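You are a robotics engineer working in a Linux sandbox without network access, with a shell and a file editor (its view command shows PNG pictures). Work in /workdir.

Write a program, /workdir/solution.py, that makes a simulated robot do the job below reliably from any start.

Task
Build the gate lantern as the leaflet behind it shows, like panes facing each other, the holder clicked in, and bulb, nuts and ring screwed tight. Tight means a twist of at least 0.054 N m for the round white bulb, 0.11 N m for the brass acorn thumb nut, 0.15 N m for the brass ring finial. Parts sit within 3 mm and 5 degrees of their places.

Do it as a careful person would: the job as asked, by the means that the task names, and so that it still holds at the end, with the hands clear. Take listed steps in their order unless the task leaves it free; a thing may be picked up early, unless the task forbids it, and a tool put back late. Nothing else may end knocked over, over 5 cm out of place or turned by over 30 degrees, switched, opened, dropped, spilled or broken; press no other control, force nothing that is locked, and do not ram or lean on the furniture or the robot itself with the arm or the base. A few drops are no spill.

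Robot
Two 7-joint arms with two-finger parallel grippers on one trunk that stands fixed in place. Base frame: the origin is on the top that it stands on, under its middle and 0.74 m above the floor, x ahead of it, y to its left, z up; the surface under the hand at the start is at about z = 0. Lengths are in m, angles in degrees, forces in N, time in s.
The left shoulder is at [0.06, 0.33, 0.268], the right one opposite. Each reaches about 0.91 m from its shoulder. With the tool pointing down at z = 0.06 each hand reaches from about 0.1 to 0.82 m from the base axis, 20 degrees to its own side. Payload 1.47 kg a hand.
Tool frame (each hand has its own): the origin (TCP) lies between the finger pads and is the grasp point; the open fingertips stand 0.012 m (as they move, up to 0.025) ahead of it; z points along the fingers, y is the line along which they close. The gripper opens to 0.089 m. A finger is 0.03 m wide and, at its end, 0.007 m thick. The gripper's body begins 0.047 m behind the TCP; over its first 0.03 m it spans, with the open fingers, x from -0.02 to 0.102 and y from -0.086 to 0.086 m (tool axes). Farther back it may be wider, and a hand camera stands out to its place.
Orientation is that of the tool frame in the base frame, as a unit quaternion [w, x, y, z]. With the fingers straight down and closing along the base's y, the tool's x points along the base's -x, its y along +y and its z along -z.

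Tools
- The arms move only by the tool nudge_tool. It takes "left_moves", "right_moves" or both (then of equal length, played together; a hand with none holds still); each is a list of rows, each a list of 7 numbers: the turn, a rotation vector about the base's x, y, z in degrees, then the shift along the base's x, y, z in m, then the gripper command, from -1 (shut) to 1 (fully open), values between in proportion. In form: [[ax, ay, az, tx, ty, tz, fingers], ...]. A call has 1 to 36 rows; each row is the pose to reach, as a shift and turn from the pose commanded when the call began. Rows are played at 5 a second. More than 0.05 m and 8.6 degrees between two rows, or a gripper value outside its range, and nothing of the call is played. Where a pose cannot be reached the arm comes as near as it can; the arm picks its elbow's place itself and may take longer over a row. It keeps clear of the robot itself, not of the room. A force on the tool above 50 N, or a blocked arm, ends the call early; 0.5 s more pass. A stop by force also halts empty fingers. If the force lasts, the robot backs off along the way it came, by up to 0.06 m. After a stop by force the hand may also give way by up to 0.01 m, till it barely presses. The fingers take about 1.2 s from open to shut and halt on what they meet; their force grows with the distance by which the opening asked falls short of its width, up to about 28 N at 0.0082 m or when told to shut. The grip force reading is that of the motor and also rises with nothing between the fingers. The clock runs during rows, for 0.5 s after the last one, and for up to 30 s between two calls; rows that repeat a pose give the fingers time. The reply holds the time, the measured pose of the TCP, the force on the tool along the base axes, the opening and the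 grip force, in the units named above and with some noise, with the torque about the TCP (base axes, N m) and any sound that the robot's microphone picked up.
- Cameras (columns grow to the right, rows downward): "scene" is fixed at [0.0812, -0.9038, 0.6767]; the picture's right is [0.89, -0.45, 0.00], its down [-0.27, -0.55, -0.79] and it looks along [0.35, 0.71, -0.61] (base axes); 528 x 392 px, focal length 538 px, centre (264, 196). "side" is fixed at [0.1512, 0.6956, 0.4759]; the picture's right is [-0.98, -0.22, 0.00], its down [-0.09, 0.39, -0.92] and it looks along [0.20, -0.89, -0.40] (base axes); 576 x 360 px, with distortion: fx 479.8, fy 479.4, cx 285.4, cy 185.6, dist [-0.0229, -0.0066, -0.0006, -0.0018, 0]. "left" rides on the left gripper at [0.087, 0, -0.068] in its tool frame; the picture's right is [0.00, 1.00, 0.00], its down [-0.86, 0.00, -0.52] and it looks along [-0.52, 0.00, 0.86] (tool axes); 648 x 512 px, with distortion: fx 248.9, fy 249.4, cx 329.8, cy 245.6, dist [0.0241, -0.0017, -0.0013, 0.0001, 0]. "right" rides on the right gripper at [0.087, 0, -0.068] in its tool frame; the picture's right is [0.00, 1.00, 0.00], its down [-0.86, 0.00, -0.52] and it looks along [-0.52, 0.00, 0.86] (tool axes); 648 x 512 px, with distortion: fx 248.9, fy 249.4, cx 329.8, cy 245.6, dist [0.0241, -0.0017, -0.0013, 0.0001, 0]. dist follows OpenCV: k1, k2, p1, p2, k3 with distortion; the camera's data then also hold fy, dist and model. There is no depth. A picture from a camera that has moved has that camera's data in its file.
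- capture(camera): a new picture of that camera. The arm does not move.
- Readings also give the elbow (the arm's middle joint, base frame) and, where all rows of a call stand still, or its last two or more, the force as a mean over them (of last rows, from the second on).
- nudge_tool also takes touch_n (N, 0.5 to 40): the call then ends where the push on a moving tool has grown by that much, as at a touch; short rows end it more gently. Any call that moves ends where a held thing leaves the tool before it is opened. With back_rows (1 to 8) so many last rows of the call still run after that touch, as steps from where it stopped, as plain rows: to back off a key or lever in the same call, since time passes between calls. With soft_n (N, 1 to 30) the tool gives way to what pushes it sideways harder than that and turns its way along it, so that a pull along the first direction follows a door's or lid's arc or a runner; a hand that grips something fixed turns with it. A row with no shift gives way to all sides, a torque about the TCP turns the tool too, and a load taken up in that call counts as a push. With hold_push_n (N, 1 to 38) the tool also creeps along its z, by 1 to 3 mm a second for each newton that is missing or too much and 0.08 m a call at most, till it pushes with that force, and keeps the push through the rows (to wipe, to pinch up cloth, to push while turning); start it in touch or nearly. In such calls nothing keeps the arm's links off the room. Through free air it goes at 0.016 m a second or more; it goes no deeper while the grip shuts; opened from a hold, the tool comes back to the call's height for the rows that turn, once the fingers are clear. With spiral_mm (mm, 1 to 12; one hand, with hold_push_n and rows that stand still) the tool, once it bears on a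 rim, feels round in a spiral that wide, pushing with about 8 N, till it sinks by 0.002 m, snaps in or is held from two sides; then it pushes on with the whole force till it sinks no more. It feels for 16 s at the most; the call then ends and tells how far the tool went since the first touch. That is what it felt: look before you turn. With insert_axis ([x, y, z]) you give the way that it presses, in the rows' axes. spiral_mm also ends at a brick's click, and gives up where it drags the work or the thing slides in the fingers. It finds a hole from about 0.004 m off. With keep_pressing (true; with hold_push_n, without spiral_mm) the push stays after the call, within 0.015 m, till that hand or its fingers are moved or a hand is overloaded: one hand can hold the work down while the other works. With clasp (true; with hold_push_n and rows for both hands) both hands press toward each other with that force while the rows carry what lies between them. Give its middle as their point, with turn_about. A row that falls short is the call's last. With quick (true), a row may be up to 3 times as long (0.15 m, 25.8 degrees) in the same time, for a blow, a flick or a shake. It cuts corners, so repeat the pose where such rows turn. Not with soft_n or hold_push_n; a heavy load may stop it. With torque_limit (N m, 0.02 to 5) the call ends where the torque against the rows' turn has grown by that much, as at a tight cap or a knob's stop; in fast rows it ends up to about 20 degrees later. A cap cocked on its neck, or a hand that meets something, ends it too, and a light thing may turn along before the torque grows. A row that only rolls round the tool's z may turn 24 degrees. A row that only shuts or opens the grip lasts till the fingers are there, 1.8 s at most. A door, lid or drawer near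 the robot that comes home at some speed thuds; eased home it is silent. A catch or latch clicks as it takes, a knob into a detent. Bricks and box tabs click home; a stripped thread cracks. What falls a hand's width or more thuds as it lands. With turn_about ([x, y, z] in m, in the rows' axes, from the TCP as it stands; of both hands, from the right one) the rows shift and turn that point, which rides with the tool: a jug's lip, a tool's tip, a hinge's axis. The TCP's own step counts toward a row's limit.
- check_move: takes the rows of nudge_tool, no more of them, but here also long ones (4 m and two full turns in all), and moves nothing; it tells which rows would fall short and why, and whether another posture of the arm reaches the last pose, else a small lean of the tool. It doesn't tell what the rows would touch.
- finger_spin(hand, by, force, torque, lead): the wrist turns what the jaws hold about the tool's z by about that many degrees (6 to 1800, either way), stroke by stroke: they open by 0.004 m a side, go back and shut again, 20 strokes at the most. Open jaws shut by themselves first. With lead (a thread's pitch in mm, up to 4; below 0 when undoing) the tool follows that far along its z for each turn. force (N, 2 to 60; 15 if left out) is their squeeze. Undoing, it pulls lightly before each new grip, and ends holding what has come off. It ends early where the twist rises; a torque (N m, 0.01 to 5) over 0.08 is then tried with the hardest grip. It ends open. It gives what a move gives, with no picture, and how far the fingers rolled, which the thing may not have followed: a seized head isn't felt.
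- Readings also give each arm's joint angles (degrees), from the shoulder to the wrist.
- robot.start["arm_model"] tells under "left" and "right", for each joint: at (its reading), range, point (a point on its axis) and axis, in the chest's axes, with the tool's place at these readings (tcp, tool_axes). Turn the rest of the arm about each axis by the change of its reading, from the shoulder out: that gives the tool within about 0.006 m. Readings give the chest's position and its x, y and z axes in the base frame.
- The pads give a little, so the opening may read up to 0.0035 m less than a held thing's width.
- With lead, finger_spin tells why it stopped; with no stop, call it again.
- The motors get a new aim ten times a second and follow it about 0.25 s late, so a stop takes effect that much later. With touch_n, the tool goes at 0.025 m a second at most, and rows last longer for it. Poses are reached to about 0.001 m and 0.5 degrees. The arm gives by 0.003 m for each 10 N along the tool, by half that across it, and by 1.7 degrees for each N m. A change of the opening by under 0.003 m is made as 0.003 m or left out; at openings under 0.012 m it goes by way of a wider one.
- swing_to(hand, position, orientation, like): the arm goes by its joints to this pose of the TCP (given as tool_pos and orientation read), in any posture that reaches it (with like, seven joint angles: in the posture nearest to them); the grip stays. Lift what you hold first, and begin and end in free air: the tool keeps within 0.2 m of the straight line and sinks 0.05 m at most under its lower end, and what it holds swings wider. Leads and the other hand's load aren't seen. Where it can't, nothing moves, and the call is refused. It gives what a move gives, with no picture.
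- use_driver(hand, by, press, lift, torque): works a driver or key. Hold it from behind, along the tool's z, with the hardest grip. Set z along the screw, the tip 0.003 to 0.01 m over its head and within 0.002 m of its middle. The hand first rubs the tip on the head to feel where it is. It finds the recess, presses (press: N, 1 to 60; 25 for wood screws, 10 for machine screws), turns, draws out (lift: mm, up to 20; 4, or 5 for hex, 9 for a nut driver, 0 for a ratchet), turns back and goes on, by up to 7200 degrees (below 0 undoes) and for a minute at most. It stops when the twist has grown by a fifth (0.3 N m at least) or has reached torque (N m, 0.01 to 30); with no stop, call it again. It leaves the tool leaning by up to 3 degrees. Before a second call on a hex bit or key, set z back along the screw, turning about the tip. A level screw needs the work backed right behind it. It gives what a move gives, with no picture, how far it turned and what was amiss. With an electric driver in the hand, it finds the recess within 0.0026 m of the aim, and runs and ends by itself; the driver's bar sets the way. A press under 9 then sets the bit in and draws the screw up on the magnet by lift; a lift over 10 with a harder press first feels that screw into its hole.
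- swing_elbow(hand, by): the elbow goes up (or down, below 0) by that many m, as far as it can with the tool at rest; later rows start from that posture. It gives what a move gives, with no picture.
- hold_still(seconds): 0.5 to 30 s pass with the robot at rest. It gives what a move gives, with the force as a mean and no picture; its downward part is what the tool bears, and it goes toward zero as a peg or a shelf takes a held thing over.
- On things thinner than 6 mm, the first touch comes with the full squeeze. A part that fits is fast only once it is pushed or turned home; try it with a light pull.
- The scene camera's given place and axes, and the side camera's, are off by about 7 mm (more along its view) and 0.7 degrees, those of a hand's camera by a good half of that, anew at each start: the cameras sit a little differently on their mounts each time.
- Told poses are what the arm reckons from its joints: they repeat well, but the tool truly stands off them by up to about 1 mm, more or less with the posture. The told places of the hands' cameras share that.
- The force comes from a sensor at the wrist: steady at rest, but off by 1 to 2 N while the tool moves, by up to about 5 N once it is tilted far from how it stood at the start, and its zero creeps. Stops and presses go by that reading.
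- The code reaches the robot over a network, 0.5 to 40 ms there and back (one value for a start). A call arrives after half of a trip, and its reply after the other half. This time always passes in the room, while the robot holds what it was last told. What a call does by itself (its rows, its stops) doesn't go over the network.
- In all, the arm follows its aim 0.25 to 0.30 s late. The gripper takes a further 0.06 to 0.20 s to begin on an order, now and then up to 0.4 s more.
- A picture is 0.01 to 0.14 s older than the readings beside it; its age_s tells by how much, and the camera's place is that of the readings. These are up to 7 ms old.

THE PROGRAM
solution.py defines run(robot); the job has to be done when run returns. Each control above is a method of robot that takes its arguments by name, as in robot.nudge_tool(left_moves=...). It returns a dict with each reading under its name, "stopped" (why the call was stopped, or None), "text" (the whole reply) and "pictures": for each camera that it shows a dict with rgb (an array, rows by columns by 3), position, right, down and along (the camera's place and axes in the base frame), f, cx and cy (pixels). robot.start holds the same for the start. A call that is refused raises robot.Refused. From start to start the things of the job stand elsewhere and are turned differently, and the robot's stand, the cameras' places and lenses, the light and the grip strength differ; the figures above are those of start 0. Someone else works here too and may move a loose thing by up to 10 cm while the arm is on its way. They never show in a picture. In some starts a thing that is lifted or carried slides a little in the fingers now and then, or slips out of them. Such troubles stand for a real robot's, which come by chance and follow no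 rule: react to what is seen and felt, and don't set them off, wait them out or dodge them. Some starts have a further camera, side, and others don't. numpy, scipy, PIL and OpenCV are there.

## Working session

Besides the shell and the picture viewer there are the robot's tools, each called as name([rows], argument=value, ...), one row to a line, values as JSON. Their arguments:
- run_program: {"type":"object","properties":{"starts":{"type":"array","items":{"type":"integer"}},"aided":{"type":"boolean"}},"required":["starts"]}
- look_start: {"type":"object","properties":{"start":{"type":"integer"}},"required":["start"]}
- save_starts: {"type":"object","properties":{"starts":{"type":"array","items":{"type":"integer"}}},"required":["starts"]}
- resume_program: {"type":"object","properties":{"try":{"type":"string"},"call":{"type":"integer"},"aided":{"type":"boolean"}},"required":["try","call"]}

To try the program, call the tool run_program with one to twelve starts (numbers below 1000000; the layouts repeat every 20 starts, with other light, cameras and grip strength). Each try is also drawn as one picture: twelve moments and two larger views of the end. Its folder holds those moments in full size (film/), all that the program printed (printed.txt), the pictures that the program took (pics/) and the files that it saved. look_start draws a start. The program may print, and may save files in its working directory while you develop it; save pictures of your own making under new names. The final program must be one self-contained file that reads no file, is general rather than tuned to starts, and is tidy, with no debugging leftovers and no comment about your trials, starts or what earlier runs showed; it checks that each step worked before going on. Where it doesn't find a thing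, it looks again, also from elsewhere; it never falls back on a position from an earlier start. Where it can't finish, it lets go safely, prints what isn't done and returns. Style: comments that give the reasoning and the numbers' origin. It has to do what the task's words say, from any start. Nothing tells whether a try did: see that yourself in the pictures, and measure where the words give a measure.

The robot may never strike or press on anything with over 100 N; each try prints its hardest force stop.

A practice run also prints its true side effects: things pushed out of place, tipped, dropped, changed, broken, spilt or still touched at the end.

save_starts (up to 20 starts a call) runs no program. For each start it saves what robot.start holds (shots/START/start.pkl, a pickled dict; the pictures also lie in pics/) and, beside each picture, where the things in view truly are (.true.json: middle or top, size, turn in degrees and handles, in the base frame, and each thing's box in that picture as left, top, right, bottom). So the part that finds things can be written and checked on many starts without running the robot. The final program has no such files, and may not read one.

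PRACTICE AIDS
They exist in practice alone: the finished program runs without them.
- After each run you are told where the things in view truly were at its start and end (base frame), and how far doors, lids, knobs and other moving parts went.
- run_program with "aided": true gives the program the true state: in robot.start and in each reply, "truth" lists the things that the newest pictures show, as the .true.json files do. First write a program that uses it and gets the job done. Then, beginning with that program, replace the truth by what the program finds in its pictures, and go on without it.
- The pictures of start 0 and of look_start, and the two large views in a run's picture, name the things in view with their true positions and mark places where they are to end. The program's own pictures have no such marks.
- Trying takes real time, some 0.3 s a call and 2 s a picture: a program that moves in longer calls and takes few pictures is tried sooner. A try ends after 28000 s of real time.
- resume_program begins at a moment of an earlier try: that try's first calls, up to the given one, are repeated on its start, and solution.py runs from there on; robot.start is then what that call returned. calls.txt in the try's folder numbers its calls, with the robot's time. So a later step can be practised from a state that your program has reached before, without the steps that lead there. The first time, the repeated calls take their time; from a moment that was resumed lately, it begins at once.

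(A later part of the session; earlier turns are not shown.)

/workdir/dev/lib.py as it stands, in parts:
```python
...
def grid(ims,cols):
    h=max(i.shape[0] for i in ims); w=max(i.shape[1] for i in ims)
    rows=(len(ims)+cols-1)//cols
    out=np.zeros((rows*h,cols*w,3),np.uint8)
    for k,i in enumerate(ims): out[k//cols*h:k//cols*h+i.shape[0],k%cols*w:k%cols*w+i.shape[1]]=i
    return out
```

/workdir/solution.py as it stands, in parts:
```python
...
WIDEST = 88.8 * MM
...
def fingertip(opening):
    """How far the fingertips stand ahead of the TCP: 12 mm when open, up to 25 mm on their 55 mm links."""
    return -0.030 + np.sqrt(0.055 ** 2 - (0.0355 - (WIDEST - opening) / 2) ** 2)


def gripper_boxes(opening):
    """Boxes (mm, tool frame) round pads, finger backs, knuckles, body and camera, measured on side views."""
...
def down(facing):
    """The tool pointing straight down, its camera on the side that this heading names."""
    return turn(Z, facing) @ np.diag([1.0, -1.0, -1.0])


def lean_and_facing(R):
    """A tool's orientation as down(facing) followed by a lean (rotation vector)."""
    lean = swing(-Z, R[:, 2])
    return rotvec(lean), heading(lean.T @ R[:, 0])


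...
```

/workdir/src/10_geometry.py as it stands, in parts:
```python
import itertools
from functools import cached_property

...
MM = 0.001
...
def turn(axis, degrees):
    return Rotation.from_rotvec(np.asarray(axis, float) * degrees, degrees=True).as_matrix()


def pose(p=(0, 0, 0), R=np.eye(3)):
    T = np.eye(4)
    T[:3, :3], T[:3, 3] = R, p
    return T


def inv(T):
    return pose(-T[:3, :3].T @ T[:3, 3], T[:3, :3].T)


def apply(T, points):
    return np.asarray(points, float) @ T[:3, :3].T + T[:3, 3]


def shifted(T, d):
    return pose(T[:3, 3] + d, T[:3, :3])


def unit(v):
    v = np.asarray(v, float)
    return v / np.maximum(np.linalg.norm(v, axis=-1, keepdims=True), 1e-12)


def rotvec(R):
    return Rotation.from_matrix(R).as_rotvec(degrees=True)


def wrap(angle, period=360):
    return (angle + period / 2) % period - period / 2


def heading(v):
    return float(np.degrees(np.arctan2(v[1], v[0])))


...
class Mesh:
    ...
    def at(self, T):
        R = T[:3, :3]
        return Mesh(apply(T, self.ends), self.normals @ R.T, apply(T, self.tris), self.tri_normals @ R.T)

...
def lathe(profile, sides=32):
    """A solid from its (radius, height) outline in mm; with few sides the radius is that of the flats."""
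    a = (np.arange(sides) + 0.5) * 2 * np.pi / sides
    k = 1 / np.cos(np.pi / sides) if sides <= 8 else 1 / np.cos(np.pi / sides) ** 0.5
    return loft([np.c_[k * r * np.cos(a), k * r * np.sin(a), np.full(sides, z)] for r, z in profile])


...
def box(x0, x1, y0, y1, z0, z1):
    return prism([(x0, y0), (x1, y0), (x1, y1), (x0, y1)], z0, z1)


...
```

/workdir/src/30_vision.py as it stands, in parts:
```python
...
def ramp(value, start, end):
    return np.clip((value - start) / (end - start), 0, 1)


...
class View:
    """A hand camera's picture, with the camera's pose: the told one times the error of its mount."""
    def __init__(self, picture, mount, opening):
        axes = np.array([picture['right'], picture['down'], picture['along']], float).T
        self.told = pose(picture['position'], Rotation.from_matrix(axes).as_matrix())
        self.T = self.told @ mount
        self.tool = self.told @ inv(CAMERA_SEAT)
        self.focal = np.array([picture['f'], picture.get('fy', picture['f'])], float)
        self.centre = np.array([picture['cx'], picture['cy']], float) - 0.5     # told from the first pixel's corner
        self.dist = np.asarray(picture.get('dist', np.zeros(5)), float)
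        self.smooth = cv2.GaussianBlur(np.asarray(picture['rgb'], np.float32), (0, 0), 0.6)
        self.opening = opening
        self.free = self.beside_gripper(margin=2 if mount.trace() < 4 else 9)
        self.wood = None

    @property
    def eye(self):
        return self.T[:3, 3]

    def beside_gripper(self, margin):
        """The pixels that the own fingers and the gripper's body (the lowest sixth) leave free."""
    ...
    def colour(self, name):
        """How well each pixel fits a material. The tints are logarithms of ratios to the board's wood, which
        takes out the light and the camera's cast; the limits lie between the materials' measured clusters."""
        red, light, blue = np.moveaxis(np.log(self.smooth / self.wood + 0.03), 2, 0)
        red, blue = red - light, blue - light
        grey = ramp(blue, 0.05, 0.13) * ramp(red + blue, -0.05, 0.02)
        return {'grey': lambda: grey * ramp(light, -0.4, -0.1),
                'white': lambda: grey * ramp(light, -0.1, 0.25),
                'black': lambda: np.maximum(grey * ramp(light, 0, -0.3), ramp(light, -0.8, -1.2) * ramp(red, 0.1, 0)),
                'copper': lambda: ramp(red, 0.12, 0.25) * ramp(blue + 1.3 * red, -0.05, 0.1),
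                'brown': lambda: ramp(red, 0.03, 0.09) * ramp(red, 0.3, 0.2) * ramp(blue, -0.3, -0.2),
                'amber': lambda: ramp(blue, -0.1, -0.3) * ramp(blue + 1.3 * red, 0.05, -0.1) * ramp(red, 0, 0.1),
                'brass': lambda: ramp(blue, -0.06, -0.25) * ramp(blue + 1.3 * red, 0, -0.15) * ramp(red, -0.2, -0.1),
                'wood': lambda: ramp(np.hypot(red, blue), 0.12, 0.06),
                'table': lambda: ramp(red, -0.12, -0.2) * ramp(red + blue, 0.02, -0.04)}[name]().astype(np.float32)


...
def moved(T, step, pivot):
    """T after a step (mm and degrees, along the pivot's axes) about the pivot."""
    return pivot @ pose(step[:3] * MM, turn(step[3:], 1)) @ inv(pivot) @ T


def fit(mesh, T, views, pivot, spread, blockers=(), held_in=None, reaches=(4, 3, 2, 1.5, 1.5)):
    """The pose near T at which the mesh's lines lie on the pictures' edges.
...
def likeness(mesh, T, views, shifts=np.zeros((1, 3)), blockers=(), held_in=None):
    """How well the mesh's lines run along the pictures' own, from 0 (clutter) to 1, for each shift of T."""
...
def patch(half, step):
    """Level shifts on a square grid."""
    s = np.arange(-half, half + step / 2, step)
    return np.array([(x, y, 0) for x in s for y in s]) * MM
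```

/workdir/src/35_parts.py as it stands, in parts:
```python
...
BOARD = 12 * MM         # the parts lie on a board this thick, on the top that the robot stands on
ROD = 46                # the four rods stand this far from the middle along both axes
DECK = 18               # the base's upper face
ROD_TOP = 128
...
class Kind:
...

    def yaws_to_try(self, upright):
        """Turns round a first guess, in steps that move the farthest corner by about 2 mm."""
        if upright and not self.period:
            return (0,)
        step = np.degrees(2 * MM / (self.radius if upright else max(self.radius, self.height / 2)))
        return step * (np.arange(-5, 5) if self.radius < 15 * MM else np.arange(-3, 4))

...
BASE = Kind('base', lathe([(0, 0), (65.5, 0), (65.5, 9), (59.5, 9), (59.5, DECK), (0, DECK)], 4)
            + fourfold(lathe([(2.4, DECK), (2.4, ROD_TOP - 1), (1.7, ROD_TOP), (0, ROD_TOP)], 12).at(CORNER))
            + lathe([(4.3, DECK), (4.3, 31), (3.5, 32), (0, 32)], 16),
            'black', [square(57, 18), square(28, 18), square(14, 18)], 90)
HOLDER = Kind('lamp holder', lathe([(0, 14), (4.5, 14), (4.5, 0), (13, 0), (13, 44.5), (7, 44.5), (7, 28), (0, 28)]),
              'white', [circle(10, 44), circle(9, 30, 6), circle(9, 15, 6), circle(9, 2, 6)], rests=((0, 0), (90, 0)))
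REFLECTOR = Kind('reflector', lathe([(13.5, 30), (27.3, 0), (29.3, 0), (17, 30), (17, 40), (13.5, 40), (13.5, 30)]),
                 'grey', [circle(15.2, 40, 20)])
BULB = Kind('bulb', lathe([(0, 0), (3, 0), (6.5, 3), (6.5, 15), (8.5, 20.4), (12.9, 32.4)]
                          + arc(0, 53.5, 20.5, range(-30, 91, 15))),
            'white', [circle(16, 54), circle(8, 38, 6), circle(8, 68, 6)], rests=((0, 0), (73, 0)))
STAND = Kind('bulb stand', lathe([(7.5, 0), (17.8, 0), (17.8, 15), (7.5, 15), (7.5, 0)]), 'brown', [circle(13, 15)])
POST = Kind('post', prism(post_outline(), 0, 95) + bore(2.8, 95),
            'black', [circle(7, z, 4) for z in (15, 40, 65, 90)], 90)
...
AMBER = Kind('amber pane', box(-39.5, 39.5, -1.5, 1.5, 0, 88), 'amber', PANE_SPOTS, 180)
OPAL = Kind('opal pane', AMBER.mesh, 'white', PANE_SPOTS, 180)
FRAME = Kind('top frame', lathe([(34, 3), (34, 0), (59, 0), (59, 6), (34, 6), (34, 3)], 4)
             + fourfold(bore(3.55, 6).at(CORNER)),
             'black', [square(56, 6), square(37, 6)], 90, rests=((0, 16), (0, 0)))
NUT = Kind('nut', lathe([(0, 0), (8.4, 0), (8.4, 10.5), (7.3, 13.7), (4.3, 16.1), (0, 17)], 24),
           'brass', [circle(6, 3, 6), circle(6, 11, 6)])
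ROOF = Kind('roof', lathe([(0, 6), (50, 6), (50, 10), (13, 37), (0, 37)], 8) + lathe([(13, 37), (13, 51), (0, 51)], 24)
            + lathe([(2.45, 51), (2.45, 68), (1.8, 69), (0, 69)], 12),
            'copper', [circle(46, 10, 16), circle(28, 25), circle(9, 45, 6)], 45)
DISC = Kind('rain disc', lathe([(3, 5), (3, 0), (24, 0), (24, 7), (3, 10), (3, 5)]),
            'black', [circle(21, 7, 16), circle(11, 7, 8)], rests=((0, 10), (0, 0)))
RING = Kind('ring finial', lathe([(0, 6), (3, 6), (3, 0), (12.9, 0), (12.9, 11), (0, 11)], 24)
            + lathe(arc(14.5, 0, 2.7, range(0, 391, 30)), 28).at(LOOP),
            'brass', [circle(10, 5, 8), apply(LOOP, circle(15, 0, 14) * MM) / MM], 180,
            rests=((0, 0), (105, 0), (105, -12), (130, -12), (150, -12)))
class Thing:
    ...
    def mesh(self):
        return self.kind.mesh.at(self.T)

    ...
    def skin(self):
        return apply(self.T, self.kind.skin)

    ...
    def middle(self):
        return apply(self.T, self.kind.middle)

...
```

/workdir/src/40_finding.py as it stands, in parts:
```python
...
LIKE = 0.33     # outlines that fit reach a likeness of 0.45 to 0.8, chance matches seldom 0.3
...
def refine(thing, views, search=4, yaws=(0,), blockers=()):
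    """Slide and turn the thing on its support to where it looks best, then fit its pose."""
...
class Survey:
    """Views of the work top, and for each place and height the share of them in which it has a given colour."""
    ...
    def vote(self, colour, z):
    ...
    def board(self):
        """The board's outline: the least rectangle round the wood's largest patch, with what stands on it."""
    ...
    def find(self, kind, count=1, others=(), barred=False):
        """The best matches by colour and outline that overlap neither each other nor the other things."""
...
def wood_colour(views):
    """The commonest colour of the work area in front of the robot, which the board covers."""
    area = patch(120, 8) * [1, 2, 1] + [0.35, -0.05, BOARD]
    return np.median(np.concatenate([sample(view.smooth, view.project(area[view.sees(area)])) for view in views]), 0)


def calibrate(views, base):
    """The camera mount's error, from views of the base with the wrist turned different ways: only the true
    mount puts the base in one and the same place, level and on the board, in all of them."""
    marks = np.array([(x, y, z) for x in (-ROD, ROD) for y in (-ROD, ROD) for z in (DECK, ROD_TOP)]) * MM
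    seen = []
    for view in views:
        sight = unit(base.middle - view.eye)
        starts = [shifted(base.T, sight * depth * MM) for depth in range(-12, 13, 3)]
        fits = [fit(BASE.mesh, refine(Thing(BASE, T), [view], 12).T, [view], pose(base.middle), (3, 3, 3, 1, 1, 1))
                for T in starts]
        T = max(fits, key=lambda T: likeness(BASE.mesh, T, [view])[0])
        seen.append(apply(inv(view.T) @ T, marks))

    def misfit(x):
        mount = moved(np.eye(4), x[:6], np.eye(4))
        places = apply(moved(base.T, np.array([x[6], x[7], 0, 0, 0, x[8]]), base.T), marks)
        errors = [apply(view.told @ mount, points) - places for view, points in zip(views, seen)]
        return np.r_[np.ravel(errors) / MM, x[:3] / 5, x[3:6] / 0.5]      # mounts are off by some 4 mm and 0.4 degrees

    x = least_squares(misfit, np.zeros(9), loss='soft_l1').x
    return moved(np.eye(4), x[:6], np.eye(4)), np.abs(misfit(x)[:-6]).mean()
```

```bash
cd /workdir && python - <<'E'
p='/workdir/src/40_finding.py'; s=open(p).read()
a=s.index("        sight = unit(base.middle"); b=s.index("        T = max(fits")
s=s[:a]+'''        # The mount is off by up to 12 mm, most of all along the line of sight.
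        shifts = patch(12, 1.5)
        starts = [shifted(base.T, unit(base.middle - view.eye) * depth * MM) for depth in range(-12, 13, 3)]
        scores = [likeness(BASE.mesh, T, [view], shifts) for T in starts]
        fits = [fit(BASE.mesh, shifted(starts[i], shifts[scores[i].argmax()]), [view], pose(base.middle), (3, 3, 3, 1, 1, 1))
                for i in np.argsort(-np.max(scores, 1))[:3]]
'''+s[b:]
open(p,'w').write(s)
p='/workdir/src/30_vision.py'; s=open(p).read()
s=s.replace("""                'table': lambda: ramp(red, -0.12, -0.2) * ramp(red + blue, 0.02, -0.04)}""","""                'vivid': lambda: ramp(np.maximum(np.abs(red), blue), 0.4, 0.55)}""")
open(p,'w').write(s)
E
cat > src/45_grips.py <<'E'


# ---------------------------------------------------------------- where to take hold

ROOMY = 6 * MM      # more clearance than this makes no grip better


class Grip:
    """A hold on a part: the tool's pose in the part's frame, the width between the pads, and how wide they come."""

    def __init__(self, tool, width, play=10 * MM, merit=0.0):
        self.tool, self.width, self.merit = tool, width, merit
        self.opening = min(max(width + play, 14 * MM), WIDEST)      # under 12 mm the fingers go by way of wider


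def clearance(tool, grip, points):
    """The least distance from the points to the room that the gripper sweeps as it comes along its z and shuts."""
    p = (apply(inv(tool), points) / MM).astype(np.float32)
    p[:, 1] = np.abs(p[:, 1])
    p = p[(p[:, 0] > -70) & (p[:, 0] < 120) & (p[:, 1] < 105) & (p[:, 2] < 38)]
    both = np.array([gripper_boxes(grip.opening), gripper_boxes(grip.width)], np.float32)
    least = 12.0
    for low, high in zip(both[..., ::2].min(0), both[..., 1::2].max(0)):
        near = p[p[:, 2] < high[2] + least]
        if high[1] > 0 and len(near):
            gap = np.maximum(np.maximum(low * [1, 1, 0] - [0, 0, 1e3] - near, near - high), 0)
            least = min(least, np.sqrt((gap * gap).sum(1).min()))
    return least * MM


def grips_from_above(kind, tip=None):
    """Holds with the tool along the part's axis, as it is to be put in."""
    usual_tip, width, every, aside = HOLDS[kind]
    for facing in range(0, 360, every):
        R = down(facing)
        for side in {aside, -aside}:
            place = R[:, 1] * side * MM + Z * ((tip or usual_tip) * MM + fingertip(width * MM))
            for play in (12, 7):
                yield Grip(pose(place, R), width * MM, play * MM, (play - 12) * 0.3 * MM)


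# The fingertips' height over the foot, the width held, the step between like holds, and their shift to the side.
HOLDS = {HOLDER: (27, 26, 15, 0), REFLECTOR: (30, 34, 15, 0), BULB: (45, 41, 15, 0), POST: (72, 18, 90, 0),
         AMBER: (68, 3, 180, 0), OPAL: (68, 3, 180, 0), FRAME: (1.2, 25, 90, 46.5), NUT: (2.5, 17, 15, 0),
         ROOF: (40, 26, 15, 0), DISC: (1.5, 48, 15, 0), RING: (22, 5.5, 180, 0)}
E
cat > src/50_hand.py <<'E'


# ---------------------------------------------------------------- one arm

class Trouble(Exception):
    """A step went wrong in a way that a fresh look and another attempt may mend."""


class Hand:
    """Rows count from the commanded pose, which is never told, so it is kept here as aim.
    Poses are those that the hand camera's place implies: they scatter less than the tool's readings."""

    def __init__(self, robot, name, hands):
        self.robot, self.name, self.hands = robot, name, hands
        self.side = 1 if name == 'left' else -1
        self.shoulder = np.array(robot.start['arm_model'][name]['point'][0][:2]) + robot.start['chest position'][:2]
        self.mount, self.wood, self.bias = np.eye(4), None, np.zeros(3)
        self.read(robot.start)
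        self.aim, self.command = self.T, WIDEST
        self.load = None

    def read(self, reply):
        w, x, y, z = reply[self.name + '_orientation']
        self.T = pose(reply[self.name + '_tool_pos'] + self.bias, Rotation.from_quat([x, y, z, w]).as_matrix())
        self.force = np.array(reply[self.name + '_wrist_force'])
        self.moment = np.array(reply[self.name + '_moment'])
        self.opening = reply[self.name + '_opening']
        self.joints = np.array(reply[self.name + '_joint angles'])

    def call(self, tool, **arguments):
        try:
            self.reply = getattr(self.robot, tool)(**arguments)
        except self.robot.Refused as refusal:
            raise Trouble(f'{tool} was refused: {refusal}')
        for hand in self.hands:
            hand.read(self.reply)
        return self.reply

    @property
    def p(self):
        return self.T[:3, 3]

    def roll(self, T):
        """The wrist's turn from the middle of its range, where the camera points away from the shoulder."""
        return wrap(lean_and_facing(T[:3, :3])[1] - heading(T[:2, 3] - self.shoulder))

    def strain(self, T):
        """0 for an easy pose; over 1 near the end of the wrist's turn (150 degrees) or of the reach (0.69 m)."""
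        wrist = T[:2, 3] - 0.2 * T[:2, 2]
        return max((self.roll(T) / 150) ** 4, (np.linalg.norm(wrist - self.shoulder) / 0.69) ** 16)

    def rows(self, poses):
        fingers = float(np.clip(2 * self.command / WIDEST - 1, -1, 1))
        return [[*map(float, rotvec(T[:3, :3] @ self.aim[:3, :3].T)), *map(float, T[:3, 3] - self.aim[:3, 3]), fingers]
                for T in poses]

    def play(self, poses, **options):
        """Run through the poses; returns why that stopped early, or None."""
        for k in range(0, len(poses), 36):
            part = poses[k:k + 36]
            reply = self.call('nudge_tool', **{self.name + '_moves': self.rows(part)}, **options)
            if reply['stopped']:
                self.aim = self.T
                return reply['stopped']
            self.aim = part[-1]
        return None

    def line(self, start, goal, step=0.045):
        """Poses from start to goal; the wrist turns the way that keeps it inside its range."""
        (lean0, _), (lean1, _) = lean_and_facing(start[:3, :3]), lean_and_facing(goal[:3, :3])
        p0, p1, roll0, roll1 = start[:3, 3], goal[:3, 3], self.roll(start), self.roll(goal)
        if abs(wrap(roll1 - roll0)) < 30:
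            roll1 = roll0 + wrap(roll1 - roll0)
        azimuth0 = heading(p0[:2] - self.shoulder)
        spin = roll1 - roll0 + wrap(heading(p1[:2] - self.shoulder) - azimuth0)
        n = int(np.ceil(max(np.linalg.norm(p1 - p0) / step, (abs(spin) + np.linalg.norm(lean1 - lean0)) / 8, 1)))
        return [pose(p0 + s * (p1 - p0), turn(lean0 + s * (lean1 - lean0), 1) @ down(azimuth0 + roll0 + s * spin))
                for s in np.arange(1, n + 1) / n]

    def go(self, *goals, step=0.045):
        """Move through free air, and make sure that the hand got there. It lags, so corners are given twice."""
        poses = []
        for goal in goals:
            poses += poses[-1:] + self.line(poses[-1] if poses else self.aim, goal, step)
        stop = self.play(poses)
        off = goals[-1] @ inv(self.T)
        if stop or np.linalg.norm(self.p - goals[-1][:3, 3]) > 4 * MM or np.linalg.norm(rotvec(off[:3, :3])) > 2:
            self.aim = self.T
            raise Trouble(f'the {self.name} hand did not get to {goals[-1][:3, 3].round(3)}: {stop}')

    def feel(self, *legs, touch=4.0):
        """Move by legs of (goal, step for each row) till something is touched; True if so."""
        poses = []
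        for goal, step in legs:
            poses += self.line(poses[-1] if poses else self.aim, goal, step)
        return self.play(poses, touch_n=touch) is not None

    def fingers(self, opening):
        self.command = opening
        self.play([self.aim])

    def look(self):
        view = View(self.robot.capture(camera=self.name)['pictures'][self.name], self.mount, self.opening)
        view.wood = self.wood
        self.bias = self.bias + view.tool[:3, 3] - self.p
        self.aim = self.T = view.tool
        return view
E
cat > src/60_site.py <<'E'


# ---------------------------------------------------------------- what stands where

class Seat:
    """A part's place on the base. entry is how far above it the part first meets what guides it."""

    def __init__(self, kind, x, y, z, entry, yaw=0):
        self.kind, self.T, self.entry = kind, pose(np.array([x, y, z]) * MM, turn(Z, yaw)), entry * MM


CORNERS = [(ROD, ROD), (ROD, -ROD), (-ROD, -ROD), (-ROD, ROD)]
FRAME_TOP = DECK + 95 + 6
SEATS = [Seat(HOLDER, 0, 0, DECK, 14), Seat(REFLECTOR, 0, 0, DECK, 45), Seat(BULB, 0, 0, DECK + 29, 16),
         *(Seat(POST, x, y, DECK, ROD_TOP - DECK) for x, y in CORNERS),
         *(Seat(AMBER, 0, y, DECK + 4, 91) for y in (ROD, -ROD)),
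         *(Seat(OPAL, x, 0, DECK + 4, 91, 90) for x in (ROD, -ROD)),
         Seat(FRAME, 0, 0, FRAME_TOP - 6, ROD_TOP - FRAME_TOP + 6),
         *(Seat(NUT, x, y, FRAME_TOP, ROD_TOP - FRAME_TOP) for x, y in CORNERS),
         Seat(ROOF, 0, 0, FRAME_TOP - 6, 23), Seat(DISC, 0, 0, FRAME_TOP + 45, 18), Seat(RING, 0, 0, FRAME_TOP + 55, 8)]

# Large and plain things come first: their footprints are then barred to the others.
SEARCH_ORDER = (FRAME, ROOF, POST, DISC, AMBER, BULB, OPAL, HOLDER, REFLECTOR, RING, NUT)
# What carries a part at the start stays behind: a rack, two blocks, a peg.
CARRIERS = {AMBER: box(-32, 32, -9, 9, 0, 22), OPAL: box(-32, 32, -9, 9, 0, 22),
            DISC: lathe([(3, -10), (3, 14), (0, 14)]) + lathe([(14, -10), (14, 0), (0, 0)])}


class Site:
    def __init__(self, survey, base):
        self.base, self.filled, self.loose = base, [], []
        self.board, self.half = survey.board()
        self.lantern = Thing(BASE, base.T)
        # The leaflet leans back from 15 mm behind the board, 0.56 m for each m of height.
        z, y = np.meshgrid(np.arange(0, 0.27, 0.008), np.arange(-self.half[1], self.half[1], 0.008))
        self.fixtures = apply(self.board, np.c_[self.half[0] + 0.015 + 0.56 * z.ravel(), y.ravel(), z.ravel() - BOARD])
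        self.survey = survey
        self.plugs = ndimage.binary_dilation(survey.vote('vivid', 6 * MM) > 0.5)

    def beyond_board(self, points):
        """How far each point lies outside the board's edges, across its depth and its length."""
        return np.abs(apply(inv(self.board), points)[..., :2]) - self.half

    def floor(self, points):
        """The height of what lies under each point: the board, a lead's plug, or the bare top."""
        cells = np.clip(((points[:, :2] - self.survey.corner) / Survey.CELL).round().astype(int), 0,
                        np.array(self.plugs.shape) - 1)
        return np.where(self.beyond_board(points).max(1) < 2 * MM, BOARD, self.plugs[tuple(cells.T)] * 9 * MM)

    def obstacles(self, near, but=None):
        points = np.concatenate([self.fixtures, self.lantern.skin] + [t.skin for t in self.loose if t is not but])
        return points[np.linalg.norm(points[:, :2] - near[:2], axis=1) < 0.22]

    @property
    def top(self):
        return self.lantern.skin[:, 2].max()

    def wanted(self, kind):
        return sum(seat.kind is kind and seat not in self.filled for seat in SEATS)

    def take_stock(self, survey):
        """Find all parts that are not yet built in: on the board if they are there, else anywhere but the leaflet."""
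        flat = np.dstack([survey.grid, np.zeros(survey.grid.shape[:2])])
        leaflet = apply(inv(self.board), flat)[..., 0] > self.half[0] + 15 * MM
        off_board = self.beyond_board(flat).max(-1)
        self.loose = []
        for kind in SEARCH_ORDER:
            for barred in (off_board > (50 * MM if kind is RING else 0), False):
                missing = self.wanted(kind) - sum(thing.kind is kind for thing in self.loose)
                if missing:
                    self.loose += survey.find(kind, missing, [self.lantern] + self.loose, leaflet | barred)

    def note_carriers(self):
        stands = self.survey.find(STAND, 1, [self.lantern] + [t for t in self.loose if t.kind is not BULB])
        self.fixtures = np.concatenate([self.fixtures] + [stand.skin for stand in stands]
                                       + [apply(t.T, CARRIERS[t.kind].skin()) for t in self.loose if t.kind in CARRIERS])

    def fill(self, seat, T):
        """Add the part, at this pose on the base, to the lantern's model."""
        self.filled.append(seat)
        self.lantern = Thing(self.lantern.kind.joined(seat.kind, T), self.lantern.T)
E
python - <<'E'
p='/workdir/src/35_parts.py'; s=open(p).read()
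s=s.replace('''    def yaws_to_try''','''    def joined(self, other, T):
        both = copy.copy(self)
        both.mesh, both.skin = self.mesh + other.mesh.at(T), np.concatenate([self.skin, apply(T, other.skin)])
        return both

    def yaws_to_try''')
open(p,'w').write(s)
p='/workdir/src/10_geometry.py'; s=open(p).read()
s=s.replace("import itertools\n","import copy\nimport itertools\n")
open(p,'w').write(s)
E
cat > src/70_builder.py <<'E'


# ---------------------------------------------------------------- the work

def backed(T, distance):
    """A tool's pose drawn back along its own z."""
    return shifted(T, -T[:3, 2] * distance)


def raised(T, height):
    return shifted(T, Z * height)


class Load:
    """A part in a hand: its pose in the tool's frame."""

    def __init__(self, kind, grip, T):
        self.kind, self.grip, self.T = kind, grip, T


class Builder:
    def __init__(self, robot):
        self.hands = []
        self.hands += [Hand(robot, name, self.hands) for name in ('right', 'left')]
        self.site = None

    def other(self, hand):
        return self.hands[hand is self.hands[0]]

    # ---- getting about

    def travel(self, hand, goal):
        """Up, over everything on the board, and down."""
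        top = self.site.top if self.site else BOARD + ROD_TOP * MM
        points = np.r_[[Z * 0.025], apply(hand.load.T, hand.load.kind.skin) if hand.load else np.zeros((0, 3))]
        hang = max(-(points @ T[2, :3]).min() for T in (hand.aim, goal))
        level = top + hang + 25 * MM
        corners = [raised(T, level - T[2, 3]) for T in (hand.aim, goal) if T[2, 3] < level - 2 * MM]
        hand.go(*corners, goal)

    def park(self, hand):
        rest = pose([0.3, 0.47 * hand.side, 0.3], down(0))
        if np.linalg.norm(hand.p - rest[:3, 3]) > 0.02:
            self.travel(hand, rest)

    # ---- looking

    def overview(self, hand):
        """Pictures of this hand's half of the work top; the camera looks down and back under the hand."""
        self.park(self.other(hand))
        hand.command, views = WIDEST, []
        for x, y, facing in ((0.4, 0.4, 0), (0.25, 0.28, -90), (0.4, 0.22, 0), (0.45, 0.12, -90), (0.4, 0.02, 0)):
            self.travel(hand, pose([x, y * hand.side, 0.26], down(facing * hand.side)))
            views.append(hand.look())
        return views

    def get_bearings(self):
        """Look over the work top, find the base, learn from it how the cameras sit, then find the parts."""
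        views, base = [], None
        for hand in self.hands:
            own = self.overview(hand)
            hand.wood = wood_colour(own)
            for view in own:
                view.wood = hand.wood
            base = base or next(iter(Survey(own).find(BASE)), None)
            if not base:
                raise Trouble('the base is not in sight')
            azimuth = heading(base.T[:2, 3] - hand.shoulder)
            for roll in (-135, -45, 45, 135):
                hand.go(pose([*base.T[:2, 3], 0.19], down(azimuth + roll)))
                own.append(hand.look())
            hand.mount, error = calibrate(own[-4:], base)
            print(hand.name, 'mount', (hand.mount[:3, 3] / MM).round(2), rotvec(hand.mount[:3, :3]).round(2), error)
            for view in own:
                view.remount(hand.mount)
            base = refine(base, own[-4:], 10)
            views += own
        self.site = Site(Survey(views), Thing(BASE, moved(base.T, np.r_[0, 0, 0, 0, 0, wrap(heading(base.T[:3, 0]), 90) - heading(base.T[:3, 0])], base.T)))
        self.site.take_stock(self.site.survey)
        self.site.note_carriers()

    def sight_lantern(self, view, blockers=()):
        """The base is loose, and each arm errs in its own way: so it is found anew in the picture at hand."""
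        lantern = self.site.lantern
        shifts = patch(3, 0.75)
        T = pose([*lantern.T[:2, 3], BOARD], turn(Z, heading(lantern.T[:3, 0])))
        T = shifted(T, shifts[likeness(lantern.kind.mesh, T, [view], shifts, blockers).argmax()])
        T = fit(lantern.kind.mesh, T, [view], raised(T, 0.06), (2, 2, 0.4, 0.06, 0.06, 1.5), blockers, reaches=(3, 2, 1.5, 1.5))
        merit = likeness(lantern.kind.mesh, T, [view], blockers=blockers)[0]
        print('  lantern', (T[:3, 3] / MM).round(2), rotvec(T[:3, :3]).round(2), round(merit, 2))
        if merit < LIKE:
            raise Trouble('the base is not where it was')
        lantern.T = T

    def sight_load(self, hand, view):
        """Between the pads a part can slide, and turn about the line along which they close."""
        load = hand.load
        spread = (1.5, 0.3, 0.7, 0.3, 1.5, 0.5 if load.kind.period else 0.01)
        T = fit(load.kind.mesh, view.tool @ load.T, [view], view.tool @ pose(Z * 0.015), spread, held_in=view)
        merit = likeness(load.kind.mesh, T, [view], held_in=view)[0]
        change = inv(view.tool) @ T @ inv(load.T)
        print('  load', ((inv(view.tool) @ T - load.T)[:3, 3] / MM).round(2), rotvec(change[:3, :3]).round(2), round(merit, 2))
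        load.T = inv(view.tool) @ T

    # ---- taking a part

    def choose(self, thing, grips, hands):
        """The hand and grip with the most room round the fingers and the easiest pose."""
        points = self.site.obstacles(thing.middle, but=thing)
        options = []
        for grip in grips:
            tool = thing.T @ grip.tool
            room = min(clearance(tool, grip, points), ROOMY)
            options += [(room + grip.merit - 4 * MM * hand.strain(tool), room, hand, grip)
                        for hand in hands if hand.strain(tool) < 1]
        if not options:
            raise Trouble(f'the {thing.kind.name} is out of reach')
        score, room, hand, grip = max(options, key=lambda option: option[0])
        print('  grip', hand.name, round(room / MM, 1), round(hand.roll(thing.T @ grip.tool)), grip.opening)
        return hand, grip

    def pick(self, thing):
        kind = thing.kind
        hands = sorted(self.hands, key=lambda hand: np.linalg.norm(thing.middle[:2] + self.site.lantern.T[:2, 3] * 0 - hand.shoulder))
        hand, grip = self.choose(thing, grips_from_above(kind), [self.hands[int(thing.middle[1] > self.site.lantern.T[1, 3])]])
        self.park(self.other(hand))
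        over = (apply(inv(grip.tool), kind.skin)[:, 2].min() - fingertip(grip.opening)) * -1 + 12 * MM
        hand.command = max(grip.opening, min(grip.opening + 0.02, 0.06))
        self.travel(hand, backed(thing.T @ grip.tool, over))
        seen = refine(thing, [hand.look()], 5, (-4, -2, 0, 2, 4) if kind.period else (0,))
        print('  seen', ((seen.T - thing.T)[:3, 3] / MM).round(1), round(heading(seen.T[:3, 0]) - heading(thing.T[:3, 0]), 1), round(seen.merit, 2))
        if seen.merit < LIKE:
            raise Trouble(f'the {kind.name} is not where it was')
        thing.T = seen.T
        goal = thing.T @ grip.tool
        hand.command = grip.opening
        hand.go(backed(goal, over), backed(goal, over))
        if hand.feel((goal, 5 * MM)):
            raise Trouble(f'the fingers met something by the {kind.name}')
        hand.fingers(grip.width - 9 * MM if grip.width > 0.022 else 0)
        if not grip.width - 4 * MM < hand.opening < grip.width + 1.5 * MM:
            raise Trouble(f'the fingers did not close on the {kind.name}')
        hand.load = Load(kind, grip, inv(grip.tool))
        self.site.loose.remove(thing)
        hand.go(raised(hand.aim, 0.03), step=0.008)
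        return hand

    # ---- putting it in

    def facing_for(self, hand, seat):
        """The seat's pose, turned in one of the ways that come to the same, with room for the gripper."""
        load, points = hand.load, self.site.obstacles(self.site.lantern.T[:3, 3])
        options = []
        for yaw in range(0, 360, load.kind.period or 15):
            T = seat.T @ pose(R=turn(Z, yaw))
            tool = self.site.lantern.T @ T @ inv(load.T)
            options.append((min(clearance(tool, load.grip, points), ROOMY) - 4 * MM * hand.strain(tool), T))
        print('  place score', round(max(o[0] for o in options) / MM, 1))
        return max(options, key=lambda option: option[0])[1]

    def line_up(self, hand, seat):
        """Bring the part just over its guide; returns the tool's pose with the part seated."""
        place = self.facing_for(hand, seat)
        self.travel(hand, raised(self.site.lantern.T @ place @ inv(hand.load.T), seat.entry + 10 * MM))
        for _ in range(3):
            view = hand.look()
            self.sight_load(hand, view)
            self.sight_lantern(view, [hand.load.kind.mesh.at(view.tool @ hand.load.T)])
            goal = self.site.lantern.T @ place @ inv(hand.load.T)
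            error = np.linalg.norm(goal[:2, 3] - hand.p[:2])
            hand.go(raised(goal, seat.entry + 5 * MM), step=0.01)
            if error < 1.5 * MM:
                break
        return place, goal

    def let_go(self, hand):
        hand.fingers(hand.load.grip.opening)
        hand.load = None
        hand.go(raised(hand.aim, 0.03), step=0.01)
E
python - <<'E'
p='/workdir/src/30_vision.py'; s=open(p).read()
s=s.replace('''        self.T = self.told @ mount
''','')
s=s.replace('''        self.opening = opening
        self.free = self.beside_gripper(margin=2 if mount.trace() < 4 else 9)
        self.wood = None
''','''        self.opening, self.wood = opening, None
        self.remount(mount)

    def remount(self, mount):
        self.T = self.told @ mount
        self.free = self.beside_gripper(margin=9 if np.array_equal(mount, np.eye(4)) else 2)
''')
open(p,'w').write(s)
E
cat > dev/harness.py <<'E'
import pickle, os, time, traceback, sys
class Proxy:
    def __init__(s,robot,n=0): s.r=robot; s.start=robot.start; s.Refused=robot.Refused; s.n=n; s.verbose=True
    def __getattr__(s,name):
        if name.startswith('__'): raise AttributeError(name)
        def f(**kw):
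            s.n+=1
            rep=getattr(s.r,name)(**kw)
            if name=='capture': print(f'   [{s.n}] capture {kw["camera"]}'); return rep
            if name=='check_move': print(f'   [{s.n}] check',rep['text'][:300].replace('\n',' ')); return rep
            h=kw.get('hand') or ('left' if 'left_moves' in kw else 'right')
            opts={k:v for k,v in kw.items() if not k.endswith('moves') and k!='hand'}
            rows=kw.get(h+'_moves'); known=('time','left_','right_','chest')
            extra=' '.join(l for l in rep['text'].split('\n') if l.strip() and not l.startswith(known))
            print(f'   [{s.n}] t={rep["time"]:.1f} {name[:5]} {h[0]} {len(rows) if rows else ""} {opts or ""} p={(np.array(rep[h+"_tool_pos"])*1000).round(1).tolist()} F={rep[h+"_wrist_force"]} Mz={rep[h+"_moment"][2]} w={rep[h+"_opening"]*1000:.1f}/{rep[h+"_grasp_force"]} {extra[:400]}')
            return rep
        return f
KINDS={k.name:k for k in list(globals().values()) if isinstance(k,Kind)}
def save_state(b,robot,tag):
    s=b.site
    st=dict(n=robot.n,hands=[dict(mount=h.mount,wood=h.wood,bias=h.bias,aim=h.aim,command=h.command,load=h.load and (h.load.kind.name,h.load.grip.__dict__,h.load.T)) for h in b.hands],
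      site=dict(board=s.board,half=s.half,fixtures=s.fixtures.astype(np.float32),plugs=np.packbits(s.plugs),shape=s.plugs.shape,T=s.lantern.T,loose=[(t.kind.name,t.T) for t in s.loose],filled=[(SEATS.index(q),T) for q,T in s.history]))
    pickle.dump(st,open(f'state_{tag}.pkl','wb')); print(f'STATE {tag} at call {robot.n}')
_fill=Site.fill
def fill(self,seat,T):
    self.history=getattr(self,'history',[])+[(seat,T)]; _fill(self,seat,T)
Site.fill=fill; Site.history=[]
def load_state(b,st):
    for h,d in zip(b.hands,st['hands']):
        h.mount,h.wood,h.bias,h.aim,h.command=d['mount'],d['wood'],d['bias'],d['aim'],d['command']; h.read(h.robot.start)
        if d['load']:
            g=Grip(np.eye(4),0.01); g.__dict__.update(d['load'][1]); h.load=Load(KINDS[d['load'][0]],g,d['load'][2])
    d=st['site']; s=b.site=Site.__new__(Site); s.board,s.half,s.fixtures=d['board'],d['half'],d['fixtures']
    s.plugs=np.unpackbits(d['plugs'])[:d['shape'][0]*d['shape'][1]].reshape(d['shape'])>0; s.survey=Survey([])
    s.lantern=Thing(BASE,d['T']); s.filled=[]; s.loose=[Thing(KINDS[k],T) for k,T in d['loose']]
    for i,T in d['filled']: s.fill(SEATS[i],T)
_look=Hand.look
def look(self):
    aim,p=self.aim,self.p; v=_look(self)
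    print('      cam-aim',((v.tool-aim)[:3,3]*1000).round(2),rotvec(v.tool[:3,:3]@aim[:3,:3].T).round(2),'bias',(self.bias*1000).round(2))
    LOOKS.append(dict(n=self.robot.n,hand=self.name,mount=self.mount,opening=self.opening,wood=self.wood,load=self.load and (self.load.kind.name,self.load.T)))
    pickle.dump(LOOKS,open('looks.pkl','wb'))
    return v
Hand.look=look; LOOKS=[]
def begin(robot):
    robot=Proxy(robot,STATE['n'] if STATE else 0); b=Builder(robot)
    if STATE: load_state(b,STATE)
    return robot,b
E
cat > dev/build.py <<'E'
"""build.py [dev_run.py [state.pkl]]"""
import glob,sys,base64,zlib
src=''.join(open(f).read() for f in sorted(glob.glob('/workdir/src/*.py')))
if len(sys.argv)>1:
    src+='\n\n'+open('/workdir/dev/harness.py').read()
    if len(sys.argv)>2: src+='\nimport base64,zlib\nSTATE=pickle.loads(zlib.decompress(base64.b64decode(%r)))\n'%base64.b64encode(zlib.compress(open(sys.argv[2],'rb').read()))
    else: src+='\nSTATE=None\n'
    src+=open(sys.argv[1]).read()
open('/workdir/solution.py','w').write(src)
compile(src,'solution.py','exec')
E
cat > dev/r1.py <<'E'
def run(robot):
    robot,b=begin(robot)
    t=time.time(); b.get_bearings(); print('real',time.time()-t)
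    for x in b.site.loose: print(x.kind.name,x.middle.round(4),round(x.merit,2))
    save_state(b,robot,'bearings')
    seat=SEATS[0]
    hand=b.pick([t for t in b.site.loose if t.kind is HOLDER][0])
    place,goal=b.line_up(hand,seat)
    save_state(b,robot,'holder_over')
    print('goal',goal[:3,3])
    for k in range(4):
        hand.feel((raised(goal,-0.003),0.001),touch=(3,6,10,15)[k]); print('above',(hand.p-goal[:3,3])*1000)
    hand.look()
E
python dev/build.py dev/r1.py && time python -c "exec(open('solution.py').read())"
```

```text
real	0m0.675s
user	0m0.759s
sys	0m0.062s
```

run_program(starts=[9])

```text
start 9: the program ran to its end; ended at 106 s after 52 calls; force stops 0; side effects: la holder is still touched; picture: runs/008_start9/film.png
truly, at the start (base frame, m): silver cone reflector middle [0.347, 0.06, 0.032], turned -76.0 degrees; grooved corner post middle [0.255, 0.155, 0.06], turned -90.0 degrees; amber pane middle [0.255, 0.245, 0.056], turned -90.0 degrees; grooved corner post middle [0.325, 0.155, 0.06], turned -90.0 degrees; opal pane middle [0.325, 0.245, 0.056], turned -90.0 degrees; grooved corner post middle [0.395, 0.155, 0.06], turned -90.0 degrees; amber pane middle [0.395, 0.245, 0.056], turned -90.0 degrees; grooved corner post middle [0.465, 0.155, 0.06], turned -90.0 degrees; opal pane middle [0.465, 0.245, 0.056], turned -90.0 degrees; square top frame middle [0.345, -0.22, 0.031], turned -90.0 degrees; copper lantern roof middle [0.47, -0.22, 0.047], turned -90.0 degrees; black rain disc middle [0.34, -0.345, 0.027], turned -90.0 degrees; ivory lamp holder middle [0.255, 0.07, 0.035], turned -90.0 degrees; round white bulb middle [0.415, 0.075, 0.049], turned -90.0 degrees; brass acorn thumb nut middle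 [0.245, -0.18, 0.021], turned -90.0 degrees; brass acorn thumb nut middle [0.245, -0.235, 0.021], turned -90.0 degrees
truly, at the end (base frame, m): silver cone reflector middle [0.347, 0.06, 0.032], turned -76.0 degrees; grooved corner post middle [0.255, 0.155, 0.06], turned -90.0 degrees; amber pane middle [0.255, 0.245, 0.056], turned -90.0 degrees; grooved corner post middle [0.325, 0.155, 0.06], turned -90.0 degrees; opal pane middle [0.325, 0.245, 0.056], turned -90.0 degrees; grooved corner post middle [0.395, 0.155, 0.06], turned -90.0 degrees; amber pane middle [0.395, 0.245, 0.056], turned -90.0 degrees; grooved corner post middle [0.465, 0.155, 0.06], turned -90.0 degrees; opal pane middle [0.465, 0.245, 0.056], turned -90.0 degrees; square top frame middle [0.345, -0.22, 0.031], turned -90.0 degrees; copper lantern roof middle [0.47, -0.22, 0.047], turned -90.0 degrees; black rain disc middle [0.34, -0.345, 0.027], turned -90.0 degrees; ivory lamp holder middle [0.35, -0.056, 0.057], turned -120.0 degrees; round white bulb middle [0.415, 0.075, 0.049], turned -90.0 degrees; brass acorn thumb nut middle [0.245, -0.18, 0.021], turned -90.0 degrees; brass acorn thumb nut middle [0.245, -0.235, 0.021], turned -90.0 degrees
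170.0]
   [42] t=90.5 nudge l 6 {'touch_n': 4.0} p=[254.0, 70.9, 64.0] F=[0.3, 0.4, 0.0] Mz=0.01 w=38.1/0.0 left joints allow a turn about the tool's z of: [190.0, -170.0]
   [43] t=91.6 nudge l 1  p=[254.0, 70.9, 64.1] F=[0.4, 0.4, 0.5] Mz=0.0 w=26.0/20.6 left joints allow a turn about the tool's z of: [190.0, -170.0]
   [44] t=92.9 nudge l 4  p=[254.3, 70.9, 94.2] F=[0.4, 0.0, -0.4] Mz=0.0 w=26.0/20.0 left joints allow a turn about the tool's z of: [230.0, -170.0]
  place score 6.0
   [45] t=95.9 nudge l 12  p=[350.8, -54.9, 106.8] F=[0.0, 0.1, 0.4] Mz=0.01 w=26.0/20.6 left joints allow a turn about the tool's z of: [150.0, -240.0]
   [46] capture left
      cam-aim [ 0.47 -0.56 -0.  ] [ 0.03 -0.08  0.28] bias [ 0.39 -0.85 -0.98]
  load [ 0.97 -0.15 -0.36] [ 0.09  1.3  -0.  ] 0.51
  lantern [350.6  -55.    11.66] [0.01 0.02 0.06] 0.64
   [47] t=96.7 nudge l 1  p=[349.6, -53.7, 100.8] F=[0.5, 0.3, 0.1] Mz=0.01 w=26.0/20.1 left joints allow a turn about the tool's z of: [150.0, -230.0]
STATE holder_over at call 47
goal [ 0.35061056 -0.05522566  0.08115534]
   [48] t=100.1 nudge l 23 {'touch_n': 3} p=[350.3, -54.0, 90.1] F=[0.3, 0.2, -0.5] Mz=0.01 w=26.0/20.5 left joints allow a turn about the tool's z of: [160.0, -230.0] stopped in row 14 (left hand): the force on the tool changed by as much as was asked; the commanded pose now lies on the row's line, as far along as the tool got
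above [0.07972628 0.37152558 7.96431417]
   [49] t=101.7 nudge l 11 {'touch_n': 6} p=[350.6, -54.1, 89.3] F=[0.1, 0.5, 0.3] Mz=0.01 w=26.0/20.1 left joints allow a turn about the tool's z of: [160.0, -230.0] stopped in row 5 (left hand): the force on the tool changed by as much as was asked; the commanded pose now lies on the row's line, as far along as the tool got
above [0.37972628 0.27152558 7.16431417]
   [50] t=104.3 nudge l 11 {'touch_n': 10} p=[350.5, -55.5, 86.8] F=[1.2, -1.8, -1.0] Mz=0.0 w=26.0/19.9 left joints allow a turn about the tool's z of: [160.0, -230.0] stopped in row 11 (left hand): the force on the tool changed by as much as was asked; the commanded pose now lies on the row's line, as far along as the tool got
above [ 0.27972628 -1.12847442  4.66431417]
   [51] t=106.5 nudge l 8 {'touch_n': 15} p=[350.8, -55.2, 86.5] F=[-1.3, 0.8, 11.5] Mz=0.0 w=26.0/19.9 left joints allow a turn about the tool's z of: [160.0, -230.0]
above [ 0.57972628 -0.82847442  4.36431417]
   [52] capture left
      cam-aim [ 0.42 -0.74  7.74] [-0.38 -0.13 -0.27] bias [ 0.23 -0.77 -0.61]
```

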